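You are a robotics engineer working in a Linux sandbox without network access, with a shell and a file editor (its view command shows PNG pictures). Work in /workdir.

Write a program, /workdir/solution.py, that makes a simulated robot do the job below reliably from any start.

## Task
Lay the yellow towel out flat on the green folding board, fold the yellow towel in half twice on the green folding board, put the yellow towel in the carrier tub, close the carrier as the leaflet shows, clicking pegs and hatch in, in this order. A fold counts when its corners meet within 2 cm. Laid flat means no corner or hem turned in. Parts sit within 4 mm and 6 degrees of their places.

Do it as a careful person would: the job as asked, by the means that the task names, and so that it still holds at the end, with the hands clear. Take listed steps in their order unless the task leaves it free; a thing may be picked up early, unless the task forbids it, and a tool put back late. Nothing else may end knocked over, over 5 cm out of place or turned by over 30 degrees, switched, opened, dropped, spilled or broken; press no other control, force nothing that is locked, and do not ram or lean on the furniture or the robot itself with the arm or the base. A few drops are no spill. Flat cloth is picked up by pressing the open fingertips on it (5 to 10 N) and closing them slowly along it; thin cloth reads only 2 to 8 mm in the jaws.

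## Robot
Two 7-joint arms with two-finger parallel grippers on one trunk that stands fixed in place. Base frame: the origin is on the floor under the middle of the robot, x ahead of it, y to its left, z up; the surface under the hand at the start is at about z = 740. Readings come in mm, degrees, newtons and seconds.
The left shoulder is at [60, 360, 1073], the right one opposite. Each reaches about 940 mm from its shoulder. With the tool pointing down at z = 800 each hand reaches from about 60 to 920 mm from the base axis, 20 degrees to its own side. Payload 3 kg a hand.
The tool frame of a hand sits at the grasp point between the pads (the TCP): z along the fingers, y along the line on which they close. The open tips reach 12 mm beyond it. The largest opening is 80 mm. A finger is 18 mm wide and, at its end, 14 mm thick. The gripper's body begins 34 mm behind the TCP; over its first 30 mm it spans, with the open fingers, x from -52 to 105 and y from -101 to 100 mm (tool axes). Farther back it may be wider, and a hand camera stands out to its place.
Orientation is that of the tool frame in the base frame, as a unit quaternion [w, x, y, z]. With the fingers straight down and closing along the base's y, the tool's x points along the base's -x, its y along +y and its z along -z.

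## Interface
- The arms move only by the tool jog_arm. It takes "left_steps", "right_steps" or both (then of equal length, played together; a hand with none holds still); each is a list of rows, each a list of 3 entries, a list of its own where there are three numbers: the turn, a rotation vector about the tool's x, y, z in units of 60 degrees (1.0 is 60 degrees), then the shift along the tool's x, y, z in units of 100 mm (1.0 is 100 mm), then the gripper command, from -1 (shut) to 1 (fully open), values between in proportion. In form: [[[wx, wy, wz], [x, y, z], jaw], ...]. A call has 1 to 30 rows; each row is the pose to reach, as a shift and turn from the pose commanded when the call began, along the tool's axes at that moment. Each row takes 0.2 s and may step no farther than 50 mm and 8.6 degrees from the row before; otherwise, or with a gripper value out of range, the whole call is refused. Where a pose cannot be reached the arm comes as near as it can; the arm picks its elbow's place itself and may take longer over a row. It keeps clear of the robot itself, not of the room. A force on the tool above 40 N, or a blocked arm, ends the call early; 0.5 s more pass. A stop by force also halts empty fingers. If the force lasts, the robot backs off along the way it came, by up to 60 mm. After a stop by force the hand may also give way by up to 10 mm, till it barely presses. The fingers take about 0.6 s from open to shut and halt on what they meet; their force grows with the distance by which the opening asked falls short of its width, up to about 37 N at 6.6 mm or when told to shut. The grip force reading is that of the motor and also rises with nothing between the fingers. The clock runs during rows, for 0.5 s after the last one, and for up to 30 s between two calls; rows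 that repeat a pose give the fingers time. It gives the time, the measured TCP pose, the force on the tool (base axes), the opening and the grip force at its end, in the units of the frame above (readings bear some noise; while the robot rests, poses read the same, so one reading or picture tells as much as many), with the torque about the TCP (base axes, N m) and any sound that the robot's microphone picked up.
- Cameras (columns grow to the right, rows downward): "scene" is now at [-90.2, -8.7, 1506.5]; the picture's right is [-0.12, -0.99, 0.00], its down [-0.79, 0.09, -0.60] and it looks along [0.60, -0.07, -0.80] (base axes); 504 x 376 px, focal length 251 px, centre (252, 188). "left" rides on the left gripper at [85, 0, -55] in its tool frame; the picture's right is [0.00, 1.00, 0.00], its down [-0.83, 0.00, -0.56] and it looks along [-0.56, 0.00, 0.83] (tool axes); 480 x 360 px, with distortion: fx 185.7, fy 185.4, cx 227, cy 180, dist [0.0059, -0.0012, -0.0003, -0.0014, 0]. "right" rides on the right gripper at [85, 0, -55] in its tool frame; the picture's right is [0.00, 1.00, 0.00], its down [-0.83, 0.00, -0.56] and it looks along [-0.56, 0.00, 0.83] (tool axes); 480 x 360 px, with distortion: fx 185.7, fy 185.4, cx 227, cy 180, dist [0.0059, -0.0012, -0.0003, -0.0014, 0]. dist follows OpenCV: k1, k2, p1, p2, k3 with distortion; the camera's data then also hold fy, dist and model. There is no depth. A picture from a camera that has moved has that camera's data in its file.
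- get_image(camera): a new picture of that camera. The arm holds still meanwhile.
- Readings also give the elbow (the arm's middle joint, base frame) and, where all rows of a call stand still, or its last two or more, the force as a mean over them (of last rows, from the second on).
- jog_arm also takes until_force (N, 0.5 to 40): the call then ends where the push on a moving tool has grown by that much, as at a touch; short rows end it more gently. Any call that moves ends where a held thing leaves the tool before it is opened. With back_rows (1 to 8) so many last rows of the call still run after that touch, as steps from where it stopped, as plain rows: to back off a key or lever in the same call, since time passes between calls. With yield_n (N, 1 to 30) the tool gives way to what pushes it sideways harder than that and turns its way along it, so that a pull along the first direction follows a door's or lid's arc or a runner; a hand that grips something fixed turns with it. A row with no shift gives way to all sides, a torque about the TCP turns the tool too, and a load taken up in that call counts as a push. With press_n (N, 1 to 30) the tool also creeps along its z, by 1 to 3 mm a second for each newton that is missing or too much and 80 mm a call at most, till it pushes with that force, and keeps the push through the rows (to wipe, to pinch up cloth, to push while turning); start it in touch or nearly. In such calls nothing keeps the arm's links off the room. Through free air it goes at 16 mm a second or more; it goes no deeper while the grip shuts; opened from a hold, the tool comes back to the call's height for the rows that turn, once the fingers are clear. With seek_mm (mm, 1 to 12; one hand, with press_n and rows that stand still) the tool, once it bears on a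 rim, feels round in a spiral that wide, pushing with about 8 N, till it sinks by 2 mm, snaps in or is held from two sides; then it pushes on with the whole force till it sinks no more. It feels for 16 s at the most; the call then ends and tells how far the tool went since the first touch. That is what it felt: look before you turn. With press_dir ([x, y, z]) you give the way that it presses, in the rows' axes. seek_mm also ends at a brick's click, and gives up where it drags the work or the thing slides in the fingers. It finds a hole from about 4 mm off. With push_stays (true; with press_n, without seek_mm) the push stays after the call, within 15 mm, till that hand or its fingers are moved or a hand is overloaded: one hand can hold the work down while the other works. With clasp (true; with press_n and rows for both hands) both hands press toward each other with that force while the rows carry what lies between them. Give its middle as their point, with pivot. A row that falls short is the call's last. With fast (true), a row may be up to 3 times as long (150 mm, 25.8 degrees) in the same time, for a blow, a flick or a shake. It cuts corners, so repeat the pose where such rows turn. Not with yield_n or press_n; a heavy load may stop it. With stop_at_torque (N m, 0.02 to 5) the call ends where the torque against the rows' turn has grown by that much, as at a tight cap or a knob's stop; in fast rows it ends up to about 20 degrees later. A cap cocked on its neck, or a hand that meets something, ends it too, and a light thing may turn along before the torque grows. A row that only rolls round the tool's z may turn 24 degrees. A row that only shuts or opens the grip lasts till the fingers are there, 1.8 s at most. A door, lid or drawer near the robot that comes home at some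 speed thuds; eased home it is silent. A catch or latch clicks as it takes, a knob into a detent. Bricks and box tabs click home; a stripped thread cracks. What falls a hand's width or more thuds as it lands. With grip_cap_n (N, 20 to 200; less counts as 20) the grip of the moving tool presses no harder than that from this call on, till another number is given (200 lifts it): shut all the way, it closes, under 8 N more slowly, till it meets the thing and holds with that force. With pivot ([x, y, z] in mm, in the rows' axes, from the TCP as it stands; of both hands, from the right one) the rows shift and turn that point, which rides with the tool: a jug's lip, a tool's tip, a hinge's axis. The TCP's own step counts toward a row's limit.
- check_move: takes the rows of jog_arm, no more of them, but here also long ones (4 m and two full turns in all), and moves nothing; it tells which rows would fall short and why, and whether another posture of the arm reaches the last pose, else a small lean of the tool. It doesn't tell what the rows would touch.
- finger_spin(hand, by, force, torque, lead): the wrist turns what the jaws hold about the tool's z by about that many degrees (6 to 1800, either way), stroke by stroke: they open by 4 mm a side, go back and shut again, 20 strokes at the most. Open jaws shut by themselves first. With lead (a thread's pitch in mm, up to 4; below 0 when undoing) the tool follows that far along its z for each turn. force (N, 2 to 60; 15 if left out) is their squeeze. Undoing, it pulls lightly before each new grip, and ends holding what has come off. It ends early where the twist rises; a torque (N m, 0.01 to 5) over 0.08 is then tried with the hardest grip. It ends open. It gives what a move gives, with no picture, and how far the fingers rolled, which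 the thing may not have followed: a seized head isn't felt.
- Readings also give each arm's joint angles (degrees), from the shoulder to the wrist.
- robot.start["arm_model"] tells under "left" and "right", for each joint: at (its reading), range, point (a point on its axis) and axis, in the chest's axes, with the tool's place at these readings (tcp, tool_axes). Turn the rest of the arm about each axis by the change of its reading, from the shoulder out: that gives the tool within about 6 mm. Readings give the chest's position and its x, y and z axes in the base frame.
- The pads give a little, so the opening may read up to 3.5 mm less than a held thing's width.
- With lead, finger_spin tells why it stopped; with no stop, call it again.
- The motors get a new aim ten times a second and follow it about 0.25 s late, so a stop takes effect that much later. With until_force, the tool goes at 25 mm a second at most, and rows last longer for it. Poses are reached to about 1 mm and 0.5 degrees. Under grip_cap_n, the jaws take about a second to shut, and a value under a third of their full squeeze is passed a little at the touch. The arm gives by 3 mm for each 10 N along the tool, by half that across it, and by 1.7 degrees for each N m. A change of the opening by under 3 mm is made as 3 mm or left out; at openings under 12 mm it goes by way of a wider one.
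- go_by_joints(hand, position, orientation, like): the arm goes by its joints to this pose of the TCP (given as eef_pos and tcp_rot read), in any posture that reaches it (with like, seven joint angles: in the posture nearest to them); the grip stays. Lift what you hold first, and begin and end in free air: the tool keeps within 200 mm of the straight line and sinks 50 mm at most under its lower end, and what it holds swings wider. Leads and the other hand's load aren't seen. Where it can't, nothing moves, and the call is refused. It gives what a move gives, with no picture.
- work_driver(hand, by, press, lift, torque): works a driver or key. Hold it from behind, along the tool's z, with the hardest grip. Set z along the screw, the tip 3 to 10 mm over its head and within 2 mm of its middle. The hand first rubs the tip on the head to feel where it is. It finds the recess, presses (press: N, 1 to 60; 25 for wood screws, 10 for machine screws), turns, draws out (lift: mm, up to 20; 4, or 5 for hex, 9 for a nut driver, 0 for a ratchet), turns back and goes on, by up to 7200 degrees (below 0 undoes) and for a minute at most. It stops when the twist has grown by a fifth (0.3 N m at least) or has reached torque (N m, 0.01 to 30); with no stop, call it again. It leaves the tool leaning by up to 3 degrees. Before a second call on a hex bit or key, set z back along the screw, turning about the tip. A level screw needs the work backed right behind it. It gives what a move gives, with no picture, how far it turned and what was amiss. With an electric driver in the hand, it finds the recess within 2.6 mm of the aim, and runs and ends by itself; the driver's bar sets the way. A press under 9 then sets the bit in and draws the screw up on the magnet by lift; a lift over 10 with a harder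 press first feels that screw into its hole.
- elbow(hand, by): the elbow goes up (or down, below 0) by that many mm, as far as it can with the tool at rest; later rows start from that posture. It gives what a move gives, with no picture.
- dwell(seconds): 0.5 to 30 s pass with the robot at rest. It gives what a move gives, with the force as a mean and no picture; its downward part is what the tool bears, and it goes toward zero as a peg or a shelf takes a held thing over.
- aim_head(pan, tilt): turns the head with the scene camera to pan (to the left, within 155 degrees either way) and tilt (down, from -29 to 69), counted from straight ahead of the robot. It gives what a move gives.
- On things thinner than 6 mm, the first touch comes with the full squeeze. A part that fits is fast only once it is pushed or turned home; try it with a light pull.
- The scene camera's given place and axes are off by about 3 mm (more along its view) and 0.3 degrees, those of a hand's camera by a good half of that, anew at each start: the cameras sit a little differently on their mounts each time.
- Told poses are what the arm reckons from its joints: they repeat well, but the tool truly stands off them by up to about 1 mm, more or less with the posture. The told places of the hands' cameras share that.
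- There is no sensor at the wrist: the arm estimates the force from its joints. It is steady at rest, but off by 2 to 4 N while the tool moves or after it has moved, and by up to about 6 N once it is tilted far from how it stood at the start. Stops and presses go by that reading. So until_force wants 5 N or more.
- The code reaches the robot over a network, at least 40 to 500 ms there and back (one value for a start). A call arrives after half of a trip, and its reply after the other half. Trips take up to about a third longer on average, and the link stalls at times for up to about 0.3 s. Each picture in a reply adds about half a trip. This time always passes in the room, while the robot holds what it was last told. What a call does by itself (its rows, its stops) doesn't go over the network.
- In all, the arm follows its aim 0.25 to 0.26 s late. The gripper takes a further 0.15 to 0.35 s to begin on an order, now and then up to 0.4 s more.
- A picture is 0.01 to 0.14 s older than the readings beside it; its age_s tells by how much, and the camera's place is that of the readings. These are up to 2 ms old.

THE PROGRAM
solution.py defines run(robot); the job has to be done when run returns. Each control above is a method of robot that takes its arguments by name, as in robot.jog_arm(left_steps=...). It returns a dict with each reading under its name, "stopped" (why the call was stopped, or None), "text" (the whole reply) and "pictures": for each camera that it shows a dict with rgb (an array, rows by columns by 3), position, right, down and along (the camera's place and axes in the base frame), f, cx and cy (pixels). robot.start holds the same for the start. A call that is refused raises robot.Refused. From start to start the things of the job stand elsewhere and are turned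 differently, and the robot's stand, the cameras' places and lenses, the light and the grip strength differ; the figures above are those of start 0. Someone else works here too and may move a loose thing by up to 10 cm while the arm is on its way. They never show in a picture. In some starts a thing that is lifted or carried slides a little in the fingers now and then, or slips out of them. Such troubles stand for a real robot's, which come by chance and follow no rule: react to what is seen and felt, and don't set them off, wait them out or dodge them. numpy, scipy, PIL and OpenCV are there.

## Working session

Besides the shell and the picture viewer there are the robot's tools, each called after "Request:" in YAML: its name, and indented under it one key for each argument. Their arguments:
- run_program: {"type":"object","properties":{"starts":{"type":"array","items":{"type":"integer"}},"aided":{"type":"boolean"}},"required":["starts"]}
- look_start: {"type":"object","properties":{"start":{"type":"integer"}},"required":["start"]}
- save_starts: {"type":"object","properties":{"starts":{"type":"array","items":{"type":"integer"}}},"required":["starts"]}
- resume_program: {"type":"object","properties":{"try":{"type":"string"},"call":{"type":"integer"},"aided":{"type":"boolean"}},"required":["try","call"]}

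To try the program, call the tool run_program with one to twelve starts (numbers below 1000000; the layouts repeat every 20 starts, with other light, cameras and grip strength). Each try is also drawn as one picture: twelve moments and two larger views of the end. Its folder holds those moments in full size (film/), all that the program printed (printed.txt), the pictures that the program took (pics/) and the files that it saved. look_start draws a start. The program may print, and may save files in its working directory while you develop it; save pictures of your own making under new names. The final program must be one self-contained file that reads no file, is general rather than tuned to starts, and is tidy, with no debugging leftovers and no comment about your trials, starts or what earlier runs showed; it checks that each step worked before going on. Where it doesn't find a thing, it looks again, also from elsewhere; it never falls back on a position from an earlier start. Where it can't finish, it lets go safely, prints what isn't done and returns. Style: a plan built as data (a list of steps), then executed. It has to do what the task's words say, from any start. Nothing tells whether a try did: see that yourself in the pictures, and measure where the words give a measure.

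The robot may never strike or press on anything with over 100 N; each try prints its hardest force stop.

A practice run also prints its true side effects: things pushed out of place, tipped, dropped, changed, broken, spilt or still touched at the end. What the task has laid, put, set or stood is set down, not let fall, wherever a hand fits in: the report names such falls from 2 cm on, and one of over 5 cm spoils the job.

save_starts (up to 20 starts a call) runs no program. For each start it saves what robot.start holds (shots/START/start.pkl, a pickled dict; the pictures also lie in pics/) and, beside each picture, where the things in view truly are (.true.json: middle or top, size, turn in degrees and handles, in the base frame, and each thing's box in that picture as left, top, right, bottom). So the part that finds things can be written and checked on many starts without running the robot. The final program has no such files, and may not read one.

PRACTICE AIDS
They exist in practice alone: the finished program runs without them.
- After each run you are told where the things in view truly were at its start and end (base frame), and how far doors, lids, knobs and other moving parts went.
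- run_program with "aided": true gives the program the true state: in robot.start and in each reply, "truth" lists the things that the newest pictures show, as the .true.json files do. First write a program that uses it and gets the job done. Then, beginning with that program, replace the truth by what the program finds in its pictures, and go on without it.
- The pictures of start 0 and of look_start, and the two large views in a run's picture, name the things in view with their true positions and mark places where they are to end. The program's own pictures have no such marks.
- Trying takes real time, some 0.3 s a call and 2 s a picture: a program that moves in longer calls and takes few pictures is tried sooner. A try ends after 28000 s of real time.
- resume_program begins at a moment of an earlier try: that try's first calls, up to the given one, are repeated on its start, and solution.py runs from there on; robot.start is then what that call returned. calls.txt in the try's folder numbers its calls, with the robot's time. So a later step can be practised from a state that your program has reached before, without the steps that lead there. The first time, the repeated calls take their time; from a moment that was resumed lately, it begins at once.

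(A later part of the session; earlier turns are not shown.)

```bash
cd /workdir; cp -r dev dev_bak12; cd dev; cat p0_head.py p1_geometry.py p4_robot.py p8_plan.py
```

```text
"""Fold the towel twice, lay it in the tub and close the carrier as the leaflet shows.

Lengths are in mm, angles in degrees, forces in newtons; poses are 4 x 4 frames.
"""
import collections
import itertools

import cv2
import numpy as np
from scipy.optimize import least_squares, minimize
from scipy.spatial.transform import Rotation

X, Y, Z = np.eye(3)
LEFT, RIGHT = HANDS = ('left', 'right')
SIDE = {LEFT: 1, RIGHT: -1}
OTHER = {LEFT: RIGHT, RIGHT: LEFT}

# The robot.
TIP = 12.0
OPEN = 80.0
CAMERA_AT = np.array([85.0, 0.0, -55.0])
CAMERA_LEAN = 34.2
PAD_MIDDLE = (0.4, 5.0, 1.9)
ELBOW_RANGE = (32.0, 166.0)
JOINT_ROOM = 22.0
OTHER_SHOULDER_ROOM = 275.0
NEAR_SINGULAR = 0.04
POSTURES = ((0, 15, 0, 120, 0, 50, -45), (45, 25, -55, 120, 25, 50, -45), (-45, 25, 55, 120, -25, 50, -45),
            (-45, 10, 55, 155, 140, -10, -130), (25, 10, -45, 158, -125, -10, 90), (-25, 75, 60, 55, -65, 75, -90),
            (-60, 8, 50, 160, -140, 0, -60), (60, 8, -50, 160, 140, 0, -100), (-94, -14, 85, 159, -142, -25, -50),
            (-85, 19, 99, 160, 134, -27, 50), (-102, 68, 88, 154, -85, 68, -132))
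NO_LOAD = np.empty((0, 4))
CRUISE = 900.0

# The large things: each frame lies in the middle of the underside, with x along the table's depth once in place.
LARGE = ('board', 'tub', 'cover')
BLOCKS = ('peg-block', 'bottle-block')
TABLE = 740.0
BOARD_TOP = TABLE + 16
PLATE = 73.0
SEAT = 53.0
COVER_LEVELS = (TABLE, BOARD_TOP, TABLE + SEAT)
SHEET = (420.0, 300.0)
SHEET_LEAN = 28.0

# The small parts are turned bodies, as (z, radius); each frame lies in the middle of what the jaws take.
PROFILES = {
    'peg': ((-26.5, 2.5), (-24.5, 4), (-8.5, 4), (-8.5, 10), (8.5, 10)),
    'hatch': ((-19.5, 23), (-12.7, 23), (-12.7, 28), (-9.7, 28), (-9.7, 10), (8, 10)),
    'bottle': ((-60, 3), (-43, 3), (-43, 13), (-32, 13), (-32, 17), (32, 17)),
}
RADII = {'peg': 10.0, 'hatch': 10.0, 'bottle': 17.0}
OVERTURNED = 130.0

# Boxes that hold each thing, by two corners.
SHAPES = {
    'board': [((-150, -205, 0), (150, 205, 16))],
    'tub': [((-128, -98, 0), (128, 98, 62)), ((-159, -16, 38), (159, 16, 53))],
    'cover': [((-128, -98, 0), (128, 98, PLATE)), ((-132, -102, 0), (132, 102, 13)),
              ((-159, -16, 0), (159, 16, 8.5)), ((-7, -35, PLATE), (7, 35, 110))],
    'leaflet': [((0, -210, -45), (300, 210, 1)), ((140, -210, -90), (300, 210, 0))],
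    'peg-block': [((-50, -28, 0), (50, 28, 22))],
    'bottle-block': [((-70, -32, 0), (70, 32, 22)), ((-52, -18, 0), (52, 18, 34))],
    'peg': [((-10, -10, -8.5), (10, 10, 8.5)), ((-4, -4, -26.5), (4, 4, 0))],
    'hatch': [((-26, -26, -19.5), (26, 26, -8)), ((-10, -10, -8), (10, 10, 8))],
    'bottle': [((-17, -17, -43), (17, 17, 32)), ((-4, -4, -60), (4, 4, 0))],
}

# Colours as log(red / green), log(blue / green) under white light.
COLOURS = {'red': (1.0, -0.7), 'blue': (-0.62, 0.33), 'lime': (-0.66, -0.72), 'green': (-0.39, -0.13),
           'wood': (0.2, -0.42), 'yellow': (0.28, -1.2), 'pale': (-0.115, 0.07)}


class Trouble(Exception):
    """A try at a step did not work."""


# ---------------------------------------------------------------- geometry

def unit(vector):
    vector = np.asarray(vector, float)
    return vector / np.linalg.norm(vector, axis=-1, keepdims=True)


def turn(axis, degrees):
    return Rotation.from_rotvec(unit(axis) * np.radians(degrees)).as_matrix()


def heading(vector):
    return np.degrees(np.arctan2(vector[1], vector[0]))


def toward(degrees):
    return np.array([np.cos(np.radians(degrees)), np.sin(np.radians(degrees)), 0.0])


def wrap(degrees, period=360):
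    return (degrees + period / 2) % period - period / 2


def at_height(point, z):
    return np.array([point[0], point[1], z], float)


def span(a, b):
    """Level distance between two points."""
    return float(np.hypot(a[0] - b[0], a[1] - b[1]))


def tool(yaw=0.0, pitch=0.0, roll=0.0):
    """Fingers down with the camera behind them, facing yaw; pitch points them forward."""
    return turn(Z, yaw) @ turn(Y, -pitch) @ turn(X, roll) @ np.diag([-1.0, 1.0, -1.0])


def frame(position, rotation=np.eye(3)):
    pose = np.eye(4)
    pose[:3, :3], pose[:3, 3] = rotation, position
    return pose


def level(x, y, z, yaw):
    return frame([x, y, z], turn(Z, yaw))


def shifted(pose, by):
    return frame(pose[:3, 3] + by, pose[:3, :3])


def carry(pose, points):
    """Points of a frame, in the frame above it."""
    return np.asarray(points, float) @ pose[:3, :3].T + pose[:3, 3]


def rotation_vectors(matrices):
    """Axis times angle, in radians, for many rotations."""
    axes = (matrices - matrices.transpose(0, 2, 1))[:, [2, 0, 1], [1, 2, 0]]
    sines = np.linalg.norm(axes, axis=1) + 1e-12
    return axes * (np.arctan2(sines, np.trace(matrices, axis1=1, axis2=2) - 1) / sines)[:, None]


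def angle_between(a, b):
    return np.degrees(Rotation.from_matrix(a[:3, :3].T @ b[:3, :3]).magnitude())


def blend(a, b, share):
    swing = Rotation.from_matrix(a[:3, :3].T @ b[:3, :3]).as_rotvec()
    return frame(a[:3, 3] + (b[:3, 3] - a[:3, 3]) * share,
                 a[:3, :3] @ Rotation.from_rotvec(swing * share).as_matrix())


def lattice(*values):
    return np.array(list(itertools.product(*values)), float)


def kind_of(name):
    return name.split()[0]


# ---------------------------------------------------------------- moving

class Hands:
    """The two arms, moved in absolute poses and kept clear of the known things."""

    def __init__(self, robot):
        self.robot = robot
        self.reading = robot.start
        chest = frame(self.reading['chest position'], np.array(self.reading['chest axes'], float).T)
        self.arms = {hand: Arm(self.reading['arm_model'][hand], chest) for hand in HANDS}
        self.grip = dict.fromkeys(HANDS, OPEN)
        self.load = dict.fromkeys(HANDS, NO_LOAD)
        self.things = {}
        self.heard = ''
        self.chance = np.random.default_rng(0)

    def pose(self, hand):
        w, x, y, z = self.reading[hand + '_tcp_rot']
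        return frame(self.reading[hand + '_eef_pos'], Rotation.from_quat([x, y, z, w]).as_matrix())

    def angles(self, hand):
        return np.array(self.reading[hand + '_joint angles'], float)

    def opening(self, hand):
        return self.reading[hand + '_opening']

    def force(self, hand):
        return np.array(self.reading[hand + '_contact_force'], float)

    def forget(self, sound):
        self.heard = self.heard.replace(sound, '')

    def free(self):
        return [hand for hand in HANDS if not len(self.load[hand])]

    def obstacles(self, without=(), widen=0.0):
        """The table, then the things; those may be widened to the sides."""
        boxes = [box(frame([0, 0, TABLE]), (230, -1500, -100), (1500, 1500, 0))]
        for name, pose in self.things.items():
            if name not in without:
                more = widen * (np.abs(pose[2, :3]) < 0.7)
                boxes += [box(pose, low - more, high + more) for low, high in SHAPES[kind_of(name)]]
        return boxes

    def room(self, hand, angles, opening, without=(), load=None, margin=0.0):
        """Least distance of arm, hand and load from the obstacles, for each posture."""
        poses, links = self.arms[hand].links(angles)
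        balls = np.vstack([hand_balls(opening, margin), self.load[hand] if load is None else load])
        return clearance(np.concatenate([posed(balls, poses), links], 1), self.obstacles(without))

    def rate(self, hand, courses, opening, without=()):
        """How awkward and how tight each course of poses is for the empty hand, and the posture to begin it in."""
        courses = np.asarray(courses)
        first, costs = self.arms[hand].postures(courses[:, 0])
        usable = np.flatnonzero(np.isfinite(costs))
        angles, room = first[usable], np.inf
        for poses in courses[usable % len(courses)].transpose(1, 0, 2, 3):
            angles, strain = self.arms[hand].refine(poses, angles)
            costs[usable] = np.maximum(costs[usable], strain)
            room = np.minimum(room, self.room(hand, angles, opening, without, NO_LOAD, 16))
        costs[usable] += np.where(room < -14.5, np.inf, np.clip(-room, 0, None) ** 2 / 100)
        return easiest(first, costs)[::-1]

    def choose(self, hands, courses, opening, prices=0.0):
        """The best of some courses: the hand, the course's number and the posture to begin it in."""
        rated = {hand: self.rate(hand, courses, opening) for hand in hands}
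        cost, hand, number = min((cost, hand, number) for hand in hands
                                 for number, cost in enumerate(rated[hand][0] + prices))
        if cost > 1.5: log('CHOOSE', hand, number, cost)
        if not np.isfinite(cost):
            raise Trouble(f'there is no room to work at {courses[0][0][:3, 3].round()}')
        return hand, number, rated[hand][1][number]

    def follow(self, paths, **options):
        """Play rows of (pose, opening) for one or both hands; tells why it stopped, if it did."""
        count = len(next(iter(paths.values())))
        origins = {hand: self.pose(hand) for hand in paths}
        for first in range(0, count, 30):
            steps = {}
            for hand, path in paths.items():
                rows = path[first:first + 30]
                local = np.linalg.inv(origins[hand]) @ np.array([pose for pose, _ in rows])
                turns = np.degrees(Rotation.from_matrix(local[:, :3, :3]).as_rotvec()) / 60
                steps[hand + '_steps'] = [[spin.tolist(), (pose[:3, 3] / 100).tolist(), 2 * float(opening) / OPEN - 1]
                                          for spin, pose, (_, opening) in zip(turns, local, rows)]
                origins[hand], self.grip[hand] = rows[-1]
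            self.reading = self.robot.jog_arm(**steps, **options)
            self.heard += str(self.reading.get('heard') or '')
            if self.reading['stopped']:
                return self.reading['stopped']
        return None

    def through(self, ways, step=40.0, opening=None, hold=0, **options):
        """Go along straight lines through lists of poses, the hands keeping pace."""
        here = {hand: self.pose(hand) for hand in ways}
        paths = {hand: [] for hand in ways}
        for goals in zip(*ways.values()):
            legs = list(zip(ways, goals))
            count = int(max(max(np.linalg.norm(goal[:3, 3] - here[hand][:3, 3]) / step,
                                angle_between(here[hand], goal) / 8) for hand, goal in legs)) + 1
            for hand, goal in legs:
                grip = self.grip[hand] if opening is None else opening
                paths[hand] += [(blend(here[hand], goal, (row + 1) / count), grip) for row in range(count)]
                here[hand] = goal
        return self.follow({hand: path + path[-1:] * hold for hand, path in paths.items()}, **options)

    def move(self, hand, *poses, within=6.0, **options):
        """Go through the poses; being stopped on the way or falling short is trouble."""
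        stopped = self.through({hand: poses}, **options)
        if stopped or np.linalg.norm((self.pose(hand) - poses[-1])[:3, 3]) > within:
            raise Trouble(f"the {hand} hand was {stopped or 'at the end of its reach'}")

    def jaws(self, hands, *openings, **options):
        return self.follow({hand: [(self.pose(hand), opening) for opening in openings] for hand in hands}, **options)

    def swing(self, hand, pose, angles, halvings=3):
        """Go by the joints to a pose in a given posture; in two halves where the way bends much or is refused."""
        postures = np.linspace(self.angles(hand), angles, 9)
        path = self.arms[hand].forward(postures)[0]
        bow = path[:, :3, 3] - np.linspace(path[0], path[-1], 9)[:, :3, 3]
        if not halvings or np.linalg.norm(bow, axis=1).max() < 190 and path[:, 2, 3].min() > path[::8, 2, 3].min() - 40:
            x, y, z, w = Rotation.from_matrix(pose[:3, :3]).as_quat()
            try:
                self.reading = self.robot.go_by_joints(hand=hand, position=pose[:3, 3].tolist(),
                                                       orientation=[w, x, y, z], like=angles.tolist())
                if self.reading['stopped']:
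                    raise Trouble(f"the {hand} hand was {self.reading['stopped']}")
                return
            except self.robot.Refused:
                if not halvings:
                    raise
        self.swing(hand, path[4], postures[4], halvings - 1)
        self.swing(hand, pose, angles, halvings - 1)

    def rises(self, hand, pose, posture):
        """The free ways up from a pose, each with its price and last posture; a cramped arm may tilt and reach out."""
        arm, found = self.arms[hand], []
        out = unit(at_height(pose[:3, 3] - arm.points[0], 0))
        least = min(self.room(hand, posture[None], self.grip[hand])[0], 5) - 2
        for tilt, bend in ((0, np.inf), (0.2, np.inf), (0.12, 45)):
            way, angles, worst = [pose], posture[None], 0.0
            for lift in np.arange(0, max(1100 - pose[2, 3], 1), 17.0):
                drift = max(lift - bend, 0)
                if lift:
                    way = way + [frame(pose[:3, 3] + lift * Z + drift * out,
                                       turn(np.cross(out, Z), tilt * lift + 0.15 * drift) @ pose[:3, :3])]
                    angles, (strain,) = arm.refine(way[-1][None], angles, 6)
                    worst = max(worst, min(strain, 20))
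                    if worst > 6 and lift > 35 or self.room(hand, angles, self.grip[hand])[0] < least:
                        break
                if not tilt or drift or lift and np.isinf(bend):
                    price = lift + 4 * max(CRUISE - way[-1][2, 3], 0) + 20 * worst + 60 * (tilt > 0) + 25 * (drift > 0)
                    found.append((price, way, angles[0]))
            if lift > 120:
                break
        return found

    def clear(self, hand, first, vias, last, gain, count):
        """Those postures by way of which a swing keeps clear, gaining so much room for each mm away from its ends."""
        angles = np.concatenate([np.linspace(first, vias, count, axis=1), np.linspace(vias, last, count, axis=1)], 1)
        room = self.room(hand, angles.reshape(-1, 7), self.grip[hand]).reshape(-1, 2 * count)
        places = self.arms[hand].forward(angles.reshape(-1, 7))[0][:, :3, 3].reshape(-1, 2 * count, 3)
        need = np.minimum(*(room[:, [end]] + gain * np.linalg.norm(places - places[:, [end]], axis=2)
                            for end in (0, -1)))
        return vias[(room >= np.clip(need - 4, 4, 30)).all(1)]

    def route(self, hand, goal, angles, scatter, gain):
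        """A short, clear swing to above a goal: the way up, a posture in between, the way down and its first posture.

        The posture on the way is picked from some that scatter by so many degrees about the direct swing.
        """
        arm = self.arms[hand]
        pairs = sorted(itertools.product(self.rises(hand, self.pose(hand), self.angles(hand))[::2],
                                         self.rises(hand, goal, angles)), key=lambda pair: pair[0][0] + pair[1][0])
        for (_, up, first), (_, down, last) in pairs[:5] if scatter else pairs:
            vias = (first + last)[None] / 2
            if scatter:
                vias = first + self.chance.uniform(0.2, 1, (400, 1)) * (last - first)
                vias += self.chance.normal(0, scatter, vias.shape)
                places = arm.forward(vias)[0][:, :3, 3]
                detours = sum(np.linalg.norm(places - way[-1][:3, 3], axis=1) for way in (up, down))
                usable = (places[:, 0] > 300) & (np.abs(places[:, 2] - 1100) < 190) & (arm.strain(vias)[0] < 2.5)
                vias = vias[[number for number in detours.argsort() if usable[number]]]
            for count in (12, 80):
                vias = self.clear(hand, first, vias, last, gain, count)[:25] if len(vias) else vias
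            if len(vias):
                return up, vias[0], down[::-1], last
        return None

    def climb(self, hand, way, **options):
        """Go up or down a way; slowly where it bends, as a quick arm cuts corners."""
        if span(way[0][:3, 3], way[-1][:3, 3]) > 1:
            self.move(hand, *way[1:], step=9, **options)
        elif way[1:]:
            self.move(hand, way[-1], step=34, **options)

    def cross(self, hand, goal, angles, scatter, gain):
        """Go up, across by the joints, and down to a pose; tells whether there was a way."""
        route = self.route(hand, goal, angles, scatter, gain)
        if not route:
            return False
        up, via, down, last = route
        if gain < 0.2: log('   gain', gain * 100)
        self.climb(hand, up, within=40)
        try:
            if scatter:
                log('   via', via.round())
                self.swing(hand, self.arms[hand].forward(via[None])[0][0], via)
            self.swing(hand, down[0], last)
        except self.robot.Refused:
            log('   refused', down[0][:3, 3], last.round())
            return False
        self.climb(hand, down)
        return True

    def lift_off(self):
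        """Raise the hands that are down among the things."""
        for hand in HANDS:
            if self.pose(hand)[2, 3] < CRUISE:
                self.through({hand: [shifted(self.pose(hand), 30 * Z)]}, step=10)

    def rest_pose(self, hand):
        return frame([160, 960 * SIDE[hand], 1080], tool(80 * SIDE[hand]))

    def park(self, hand):
        if np.linalg.norm(self.pose(hand)[:3, 3] - self.rest_pose(hand)[:3, 3]) > 20:
            self.travel(hand, self.rest_pose(hand), alone=False)

    def reach(self, hand, goal, angles, gains=(0.25, 0.1, 0)):
        """Cross to a pose by the roomiest way that is found; tells whether there was one."""
        return any(self.cross(hand, goal, angles, scatter, gain) for gain in gains for scatter in (0, 15, 25, 35))

    def travel(self, hand, goal, angles=None, opening=None, alone=True):
        """Go through free air to a pose, if need be by way of a place above the table."""
        if alone:
            self.park(OTHER[hand])
        if opening is not None and abs(opening - self.grip[hand]) > 1:
            self.jaws([hand], opening)
        if angles is None:
            angles = self.arms[hand].solve([goal])[0][0]
        high = frame([560, 360 * SIDE[hand], 1120], tool(0))
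        if not (self.reach(hand, goal, angles, (0.25, 0.1))
                or self.reach(hand, high, self.arms[hand].solve([high])[0][0]) and self.reach(hand, goal, angles)):
            raise Trouble(f'the {hand} hand finds no way to {goal[:3, 3].round()}')

    def viewpoint(self, target, distance, hands, slant, without):
        """The hand, pose and posture that best show the target from that far, near that slant, or None."""
        choices = lattice(range(-180, 180, 30), (0, 17, CAMERA_LEAN, 50))
        poses, eyes = [], []
        for facing, lean in choices:
            rotation = tool(facing, lean - CAMERA_LEAN)
            eyes.append(target - distance * tool(facing, lean)[:, 2])
            poses.append(frame(eyes[-1] - rotation @ CAMERA_AT, rotation))
        sight = target + np.linspace(0.25, 1, 12)[None, :, None] * (np.array(eyes) - target)[:, None]
        hidden = clearance(np.dstack([sight, np.full(sight.shape[:2], 15.0)]), self.obstacles(without)[1:]) < 0
        price = np.abs(choices[:, 0]) / 150 + np.abs(choices[:, 1] - slant) / 30 + 5 * hidden
        best = []
        for hand in hands:
            angles, strain = self.arms[hand].solve(poses)
            cost = price + strain + np.where(self.room(hand, angles, OPEN) < 20, np.inf, 0)
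            cost += span(self.pose(hand)[:3, 3], target) / 1500
            best.append((cost.min(), hand, poses[cost.argmin()], angles[cost.argmin()]))
        cost, *view = min(best, key=lambda choice: choice[0])
        return view if np.isfinite(cost) else None




# ---------------------------------------------------------------- the job

# back: how many steps earlier the work is taken up again after trouble.
Step = collections.namedtuple('Step', 'words worker action arguments back', defaults=((), 0))

PLAN = [
    Step('find the things', 'eyes', 'take_stock'),
    Step('lay the towel out flat on the board', 'towel', 'lay_flat'),
    Step('fold the towel in half', 'towel', 'fold_once', back=1),
    Step('bring the corners of the first fold together', 'towel', 'even_up', back=2),
    Step('make room for the second fold', 'job', 'make_room'),
    Step('fold the towel in half again', 'towel', 'fold_twice', back=2),
    Step('bring the corners of the second fold together', 'towel', 'match_corners', back=3),
    Step('put the towel in the tub', 'towel', 'stow'),
    Step('see that the towel lies in the tub', 'towel', 'tuck_in', back=1),
    Step('set the cover on the tub', 'parts', 'place', ('cover',)),
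    Step('click the near peg in', 'parts', 'click_in', ('peg near',)),
    Step('click the far peg in', 'parts', 'click_in', ('peg far',)),
    Step('click the hatch in', 'parts', 'click_in', ('hatch',)),
    Step('stand the bottle in the cover', 'parts', 'place', ('bottle',)),
    Step('take the hands away', 'job', 'retire'),
]
TRIES = 4


class Job:
    """Works through a plan, trying a step again after trouble."""

    def __init__(self, robot):
        self.hands = Hands(robot)
        self.eyes = Eyes(robot, self.hands)
        self.towel, self.parts, self.job = Towel(self.hands, self.eyes), Parts(self.hands, self.eyes), self

    def make_room(self):
        for _ in range(3):
            self.eyes.look('cover')
            movable = [name for name in self.towel.in_the_way() if name in HOMES]
            if not movable:
                return
            self.eyes.look(movable[0])
            self.parts.put_aside(movable[0], -self.towel.shape.left)

    def retire(self):
        for hand in HANDS:
            self.hands.park(hand)

    def attempt(self, action, *arguments):
        """Run an action; tells what went wrong, if anything did."""
        try:
            action(*arguments)
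        except Exception as setback:
            log('TROUBLE', repr(setback), '' if isinstance(setback, Trouble) else traceback.format_exc()[-600:])
            return str(setback) or repr(setback)
        return None

    def recover(self):
        """Set down what is held, and leave the hands open and off the things."""
        for action in (self.parts.put_back, self.towel.release, self.hands.lift_off):
            self.attempt(action)

    def execute(self, plan):
        """Gives the steps that are not done."""
        failures, number = collections.Counter(), 0
        while number < len(plan):
            step = plan[number]
            log('==', step.words, self.hands.robot.n)
            trouble = self.attempt(getattr(getattr(self, step.worker), step.action), *step.arguments)
            if trouble is None:
                number += 1
                continue
            print(f'Could not {step.words}: {trouble}.')
            self.recover()
            failures[number] += 1
            if failures[number] == TRIES:
                self.attempt(self.retire)
                break
            number -= step.back
        return plan[number:]


def run(robot):
    left = Job(robot).execute(PLAN)
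    print('Not done: ' + '; '.join(step.words for step in left) + '.' if left else 'The job is done.')
```

```bash
cd /workdir/dev; cat p3_arm.py; cat t35.py; cat t97.py; cat rp.py
```

```text
# ---------------------------------------------------------------- arms and obstacles

class Arm:
    """Kinematics of one arm, for many postures at once."""

    def __init__(self, model, chest):
        self.zero = np.array(model['at'], float)
        self.low, self.high = np.array(model['range'], float).T
        self.low[3], self.high[3] = ELBOW_RANGE
        self.points = carry(chest, model['point'])
        self.axes = unit(model['axis']) @ chest[:3, :3].T
        axes = Rotation.from_matrix(np.array(model['tool_axes'], float).T).as_matrix()
        self.tool = chest @ frame(model['tcp'], axes)

    def forward(self, angles):
        """Tool poses, and a point and the axis of each joint."""
        moved = np.tile(np.eye(4), (len(angles), 1, 1))
        points, axes = [], []
        for point, axis, angle in zip(self.points, self.axes, np.radians(angles - self.zero).T):
            points.append(moved[:, :3, :3] @ point + moved[:, :3, 3])
            axes.append(moved[:, :3, :3] @ axis)
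            skew = np.cross(np.eye(3), axis)
            joint = np.tile(np.eye(4), (len(angles), 1, 1))
            joint[:, :3, :3] += (np.sin(angle)[:, None, None] * skew
                                 + (1 - np.cos(angle))[:, None, None] * (skew @ skew))
            joint[:, :3, 3] = point - joint[:, :3, :3] @ point
            moved = moved @ joint
        return moved @ self.tool, np.stack(points, 1), np.stack(axes, 1)

    def strain(self, angles):
        """How awkward postures are, and the slope of that."""
        under = np.clip(1 - (angles - self.low) / JOINT_ROOM, 0, None)
        over = np.clip(1 - (self.high - angles) / JOINT_ROOM, 0, None)
        twist = np.array([0, 0, 0.4, 0, 0.2, 0, 0]) / 90 ** 2
        cost = (2 * under ** 2 + 2 * over ** 2 + twist * angles ** 2).sum(1)
        return cost, 4 * (over - under) / JOINT_ROOM + 2 * twist * angles

    def refine(self, poses, angles, rounds=12, easing=0, free_roll=False):
        """Postures that reach the poses, and their strain: the nearest ones, unless some rounds go to easing them."""
        low, high = self.low + 1, self.high - 1
        if free_roll:
            low[6], high[6] = -np.inf, np.inf
        for count in range(rounds):
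            reached, points, axes = self.forward(angles)
            swing = poses[:, :3, :3] @ reached[:, :3, :3].transpose(0, 2, 1)
            error = np.hstack([(poses[:, :3, 3] - reached[:, :3, 3]) / 200, rotation_vectors(swing)])
            levers = np.cross(axes, reached[:, None, :3, 3] - points) / 200
            jacobian = np.concatenate([levers, axes], 2).transpose(0, 2, 1)
            ease = np.clip(-2.0 * self.strain(angles)[1], -0.15, 0.15) * (count < easing)
            rest = error[..., None] - jacobian @ ease[..., None]
            gram = jacobian @ jacobian.transpose(0, 2, 1) + 0.004 * np.eye(6)
            step = ease + (jacobian.transpose(0, 2, 1) @ np.linalg.solve(gram, rest))[..., 0]
            step /= np.maximum(1, np.abs(step).max(1, keepdims=True) / 0.6)
            angles = np.clip(angles + np.degrees(step), low, high)
        apart = np.linalg.norm(points[:, 4] - self.points[1] * [1, -1, 1], axis=1) - OTHER_SHOULDER_ROOM
        nimble = np.linalg.svd(jacobian * np.repeat([0.2, 1], 3)[:, None], compute_uv=False)[:, -1]
        cost = self.strain(angles)[0] + np.clip(1 - apart / 25, 0, 1) ** 2 + (NEAR_SINGULAR / (nimble + 1e-9)) ** 2
        return angles, np.where((np.linalg.norm(error, axis=1) < 0.004) & (apart > 0), cost, np.inf)

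    def postures(self, poses):
        """From each of the usual postures in turn, one that reaches each pose, and its strain."""
        out = poses[:, :3, 3] - self.points[0]
        facing = np.degrees(np.arctan2(out[:, 1], out[:, 0])) * np.sign(self.axes[0, 2])
        seeds = np.concatenate([np.array(seed, float) + np.outer(facing, np.eye(7)[0]) for seed in POSTURES])
        targets = np.concatenate([poses] * len(POSTURES))
        angles, _ = self.refine(targets, seeds, 8, free_roll=True)
        middle = (self.low[6] + self.high[6]) / 2
        angles[:, 6] = middle + wrap(angles[:, 6] - middle)
        return self.refine(targets, angles, 20, easing=17)

    def solve(self, poses):
        """The easiest posture for each pose, and its strain (infinite out of reach)."""
        return easiest(*self.postures(np.asarray(poses)))

    def links(self, angles):
        """Tool poses, and balls (x, y, z, radius) that hold the forearm and the wrist."""
        poses, points, _ = self.forward(angles)
        shares = np.linspace(0, 1, 6)[None, :, None]
        centres = points[:, 3, None] * (1 - shares) + points[:, 4, None] * shares
        return poses, np.concatenate([centres, np.full((len(angles), 6, 1), 68.0)], 2)


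def easiest(angles, costs):
    """Of the postures found for each pose, the one that costs least."""
    costs = costs.reshape(len(POSTURES), -1)
    return angles.reshape(*costs.shape, 7)[costs.argmin(0), np.arange(costs.shape[1])], costs.min(0)


def hand_balls(opening, margin=0.0):
    """The hand as balls (x, y, z, radius) in the tool frame; the fingertips get no margin."""
    half = opening / 2
    tips = [lattice([-8, 8], side * (half + np.array([1, 13])), [0, 11], [1]) for side in (-1, 1)]
    parts = [lattice([-11, 11], side * (half + np.array([out - 10, out])), [z], [1])
             for side in (-1, 1) for out, z in ((21, -12), (29, -24))]
    parts += [lattice([-14, 14], np.linspace(-92, 92, 15), [-40], [6]),
              lattice([-14, 14], np.linspace(-96, 96, 9), [-56], [8]),
              lattice([-22, 22], np.linspace(-90, 90, 7), [-80, -100], [11]),
              lattice([-49, -31], [-12, 12], [-48, -63, -78], [4]),
              lattice([0], [0], [-125, -160, -200], [50]),
              lattice([0], [0], [-240], [55])]
    parts += [lattice([x], [-11, 11], [z], [3]) for x, z in ((93, -50), (76, -62), (108, -68), (92, -80), (52, -82))]
    return np.vstack([np.vstack(tips), np.vstack(parts) + [0, 0, 0, margin]])


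def box(pose, low, high):
    """An obstacle from two corners in a thing's frame: the way into its axes, and its half sizes."""
    low, high = np.array(low, float), np.array(high, float)
    return np.linalg.inv(pose @ frame((low + high) / 2)), (high - low) / 2


def clearance(balls, boxes):
    """Least distance from each set of balls to the boxes."""
    least = np.full(len(balls), np.inf)
    centres = balls[..., :3].reshape(-1, 3).T
    for inward, half in boxes:
        beyond = np.abs(inward[:3, :3] @ centres + inward[:3, 3:]) - half[:, None]
        distance = np.sqrt((np.maximum(beyond, 0) ** 2).sum(0)) + np.minimum(beyond.max(0), 0)
        least = np.minimum(least, (distance.reshape(balls.shape[:2]) - balls[..., 3]).min(1))
    return least


def posed(balls, poses):
    """Balls of the tool frame in the base frame, for each tool pose."""
    poses = np.asarray(poses)
    centres = balls[:, :3] @ poses[:, :3, :3].transpose(0, 2, 1) + poses[:, None, :3, 3]
    return np.concatenate([centres, np.broadcast_to(balls[:, 3:], centres.shape[:2] + (1,))], 2)


"""offline worlds with a leaflet for all layouts"""
import glob, pickle, json; from k import *; import k, ds; from t10 import world as w0; from t7 import tpose
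def world(n):
    H,E,P=w0(n)
    if 'leaflet' not in H.things:
        for r in sorted(glob.glob('/workdir/runs/0[13]*_start*')):
            if int(r.split('start')[1])%20==n:
                for f in sorted(glob.glob(r+'/shot*.pkl'))[:1]:
                    s=ds.shot(f)
                    if s['cam']=='scene':
                        pose=find_leaflet(Picture(s['pic']))
                        if pose is not None: H.things['leaflet']=pose; return H,E,P
    return H,E,P
if __name__=='__main__':
    for n in range(20):
        H,E,P=world(n); t=H.things['tub'][:2,3]; print(n,t,*[(k_[:3]+k_[4:7],(v[:2,3]-t).round().astype(int).tolist()) for k_,v in H.things.items() if k_!='tub'])
"""feasibility of plans for dropped parts"""
from t35 import *
import sys, time; k.log=lambda *a:None
kind,stance,where,count=sys.argv[1],sys.argv[2],sys.argv[3],int(sys.argv[4])
for a in sys.argv[5:]: exec(a,k.__dict__)
rng=np.random.default_rng(0); res=[]; info=[]; t0=time.time()
name={'peg':'peg near'}.get(kind,kind)
for i in range(count):
    n=i%20; H,E,P=world(n); H.things['cover']=E.home('cover')
    if kind!='peg':
        for p in ('peg near','peg far'): H.things[p]=E.home(p)
    if kind=='bottle': H.things['hatch']=E.home('hatch')
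    o=H.things.pop(name)[:3,3]
    for _ in range(300):
        c={'start':o,'carrier':H.things['cover'][:3,3],'board':H.things['board'][:3,3]}[where]; sd={'start':35,'carrier':120,'board':120}[where]
        pt=at_height(c+rng.normal(0,sd,3),0); fl=E.floor(pt); z=E.tops()[fl]
        if 'block' in fl or pt[0]<H.things['tub'][0,3]-175: continue
        pose={'lying':lying(pt[0],pt[1],z+RADII[kind],rng.uniform(0,360)),'head':frame(pt+(z+8.5)*Z,turn(X,180)),'up':frame(pt+(z+19.5)*Z),'tilt':level(pt[0],pt[1],z,rng.uniform(0,360))@touching(kind,135.5)}[stance]
        if clearance(posed(outline_balls(kind),[shifted(pose,(9 if stance=='tilt' else 0.5)*Z)]),H.obstacles())[0]>0: break
    H.things[name]=pose; legs=0; ok=False; cost=0
    try:
        for legs in range(1,6):
            if tilt_of(H.things[name])>OVERTURNED:
                P.take=lambda n,b: info.append((round(b.cost,1),b.hand[0],round(tilt_of(b.goal)),round(180-tilt_of(b.take.pose)),round(180-tilt_of(b.put.pose)))); P.set_down=lambda *a:None; P.tip_over(name); ok=True; break
            m=P.plan(name)
            if m.goal is None: ok=True; break
            H.things[name]=m.goal
    except Trouble: pass
    res.append((ok,legs))
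    if not ok:
        near={nm:round(clearance(posed(outline_balls(kind),[pose]),[box(p,*c) for c in SHAPES[kind_of(nm)]])[0]) for nm,p in H.things.items() if nm!=name}
        print(i,n,fl,pose[:3,3].round(),round(heading(-pose[:,2])),'leg',legs,{a:b for a,b in near.items() if b<70})
res=np.array(res); print(kind,stance,where,'ok',res[:,0].mean(),'legs',np.bincount(res[res[:,0]>0,1]),'time',round(time.time()-t0))
print(info)
import sys, glob, json, pickle; sys.path.insert(0,'/workdir/dev')
import numpy as np, cv2, k
from k import *
class FakeRobot:
    def __init__(s): s.start=pickle.load(open('/workdir/shots/0/start.pkl','rb'))
    def get_image(s,camera): return {'pictures':{camera:s.cur}}
a=np.radians(CAMERA_LEAN)
M=np.array([[0,1,0],[-np.cos(a),0,-np.sin(a)],[-np.sin(a),0,np.cos(a)]])
def replay(run, lo=0, hi=9999, first=6):
    R=FakeRobot(); H=Hands(R); E=Eyes(R,H); H.reading=dict(H.reading)
    for i,f in enumerate(sorted(glob.glob(f'/workdir/runs/{run}/pics/*.png'))[3:]):
        n,cam=f.split('/')[-1][:-4].split('_'); n=int(n)
        if not (lo<=n<=hi or i<first): continue
        raw=json.load(open(f[:-4]+'.json')); raw['rgb']=cv2.imread(f)[...,::-1]; R.cur=raw
        if cam!='scene':
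            Rm=Rotation.from_matrix(np.array([raw['right'],raw['down'],raw['along']]).T@M)
            x,y,z,w=Rm.as_quat(); H.reading[cam+'_tcp_rot']=[w,x,y,z]; H.reading[cam+'_eef_pos']=raw['position']-Rm.as_matrix()@CAMERA_AT; H.reading[cam+'_opening']=80
        yield n,cam,E.take(cam),E
def show(p): return None if p is None else (np.round(p[:3,3],1).tolist(), round(heading(p[:,0]),1), 'up', np.round(np.degrees(p[:2,2]),1).tolist())
if __name__=='__main__':
    for n,cam,pic,E in replay(sys.argv[1],int(sys.argv[2]),int(sys.argv[3])):
        for name in sys.argv[4:]:
            ok=E.find(pic,name); print(n,cam,name,ok,round(k.LASTSCORE[0],2),show(E.things.get(name)))
```

```bash
cd /workdir; cat runs/080_start308/printed.txt | head -20; ls runs/080_start308/pics | tail -60 | tr '\n' ' '; tail -60 runs/080_start308/calls.txt | cut -c1-200; cat runs/080_start301/printed.txt | head; ls runs/080_start301/pics | tail -40 | tr '\n' ' '
```

```text
Could not make room for the second fold: the left hand was stopped in row 6 (left hand): the held thing left the tool; the commanded pose is now the measured one.
Could not click the far peg in: the peg far has moved.
Could not click the far peg in: the left hand was stopped in row 6 (left hand): the force on the tool changed by as much as was asked; the commanded pose now lies on the row's line, as far along as the tool got.
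Could not click the far peg in: the left hand was stopped in row 6 (left hand): the force on the tool changed by as much as was asked; the commanded pose now lies on the row's line, as far along as the tool got.
Could not click the far peg in: the left hand was stopped in row 6 (left hand): the force on the tool changed by as much as was asked; the commanded pose now lies on the row's line, as far along as the tool got.
Not done: click the far peg in; click the hatch in; stand the bottle in the cover; take the hands away.
229_left.json 229_left.png 248_left.json 248_left.png 250_left.json 250_left.png 253_left.json 253_left.png 266_scene.json 266_scene.png 277_left.json 277_left.png 283_right.json 283_right.png 286_left.json 286_left.png 288_left.json 288_left.png 303_left.json 303_left.png 305_left.json 305_left.png 308_left.json 308_left.png 313_left.json 313_left.png 326_left.json 326_left.png 330_left.json 330_left.png 342_left.json 342_left.png 353_left.json 353_left.png 356_left.json 356_left.png 360_left.json 360_left.png 364_left.json 364_left.png 369_left.json 369_left.png 373_left.json 373_left.png 376_left.json 376_left.png 380_left.json 380_left.png 389_left.json 389_left.png 392_left.json 392_left.png 396_left.json 396_left.png 404_left.json 404_left.png 407_left.json 407_left.png 412_left.json 412_left.png 311 664.3 s jog_arm
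312 665.8 s go_by_joints
313 667.1 s jog_arm
314 667.3 s get_image
315 669.2 s jog_arm
316 670.7 s go_by_joints
317 672.0 s jog_arm
318 672.2 s get_image
319 673.9 s jog_arm
320 675.4 s go_by_joints
321 676.7 s jog_arm
322 676.9 s get_image
323 678.6 s jog_arm
324 680.0 s jog_arm
325 682.6 s go_by_joints
326 682.8 s get_image
327 685.9 s go_by_joints
328 687.0 s jog_arm
329 687.2 s get_image
330 694.2 s jog_arm
331 695.9 s go_by_joints
332 697.5 s jog_arm
333 697.6 s get_image
334 699.2 s jog_arm
335 701.4 s jog_arm
336 703.4 s jog_arm
337 704.9 s jog_arm
338 706.3 s jog_arm
339 708.0 s jog_arm
340 710.5 s go_by_joints
341 710.7 s get_image
342 713.0 s go_by_joints
343 714.1 s jog_arm
344 714.3 s get_image
345 721.8 s jog_arm
346 723.4 s go_by_joints
347 724.7 s jog_arm
348 724.9 s get_image
349 726.4 s jog_arm
350 728.7 s jog_arm
351 730.7 s jog_arm
352 732.2 s jog_arm
353 733.6 s jog_arm
354 735.2 s jog_arm
355 737.7 s go_by_joints
356 737.9 s get_image
357 740.2 s go_by_joints
358 741.3 s jog_arm
359 741.5 s get_image
360 746.9 s jog_arm
361 748.6 s go_by_joints
362 749.9 s jog_arm
363 750.0 s get_image
364 751.6 s jog_arm
365 753.9 s jog_arm
366 755.9 s jog_arm
367 757.4 s jog_arm
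368 759.0 s jog_arm
369 761.1 s go_by_joints
370 763.2 s go_by_joints
Could not stand the bottle in the cover: the bottle has moved.
Could not stand the bottle in the cover: there is no way to take the bottle to its place.
Could not stand the bottle in the cover: there is no way to take the bottle to its place.
Could not stand the bottle in the cover: there is no way to take the bottle to its place.
Not done: stand the bottle in the cover; take the hands away.
302_left.json 302_left.png 306_left.json 306_left.png 321_left.json 321_left.png 325_left.json 325_left.png 334_left.json 334_left.png 343_left.json 343_left.png 349_right.json 349_right.png 353_right.json 353_right.png 363_right.json 363_right.png 376_left.json 376_left.png 381_right.json 381_right.png 385_right.json 385_right.png 389_right.json 389_right.png 394_right.json 394_right.png 399_left.json 399_left.png 403_right.json 403_right.png 408_left.json 408_left.png 413_right.json 413_right.png 418_left.json 418_left.png 422_right.json 422_right.png 
```

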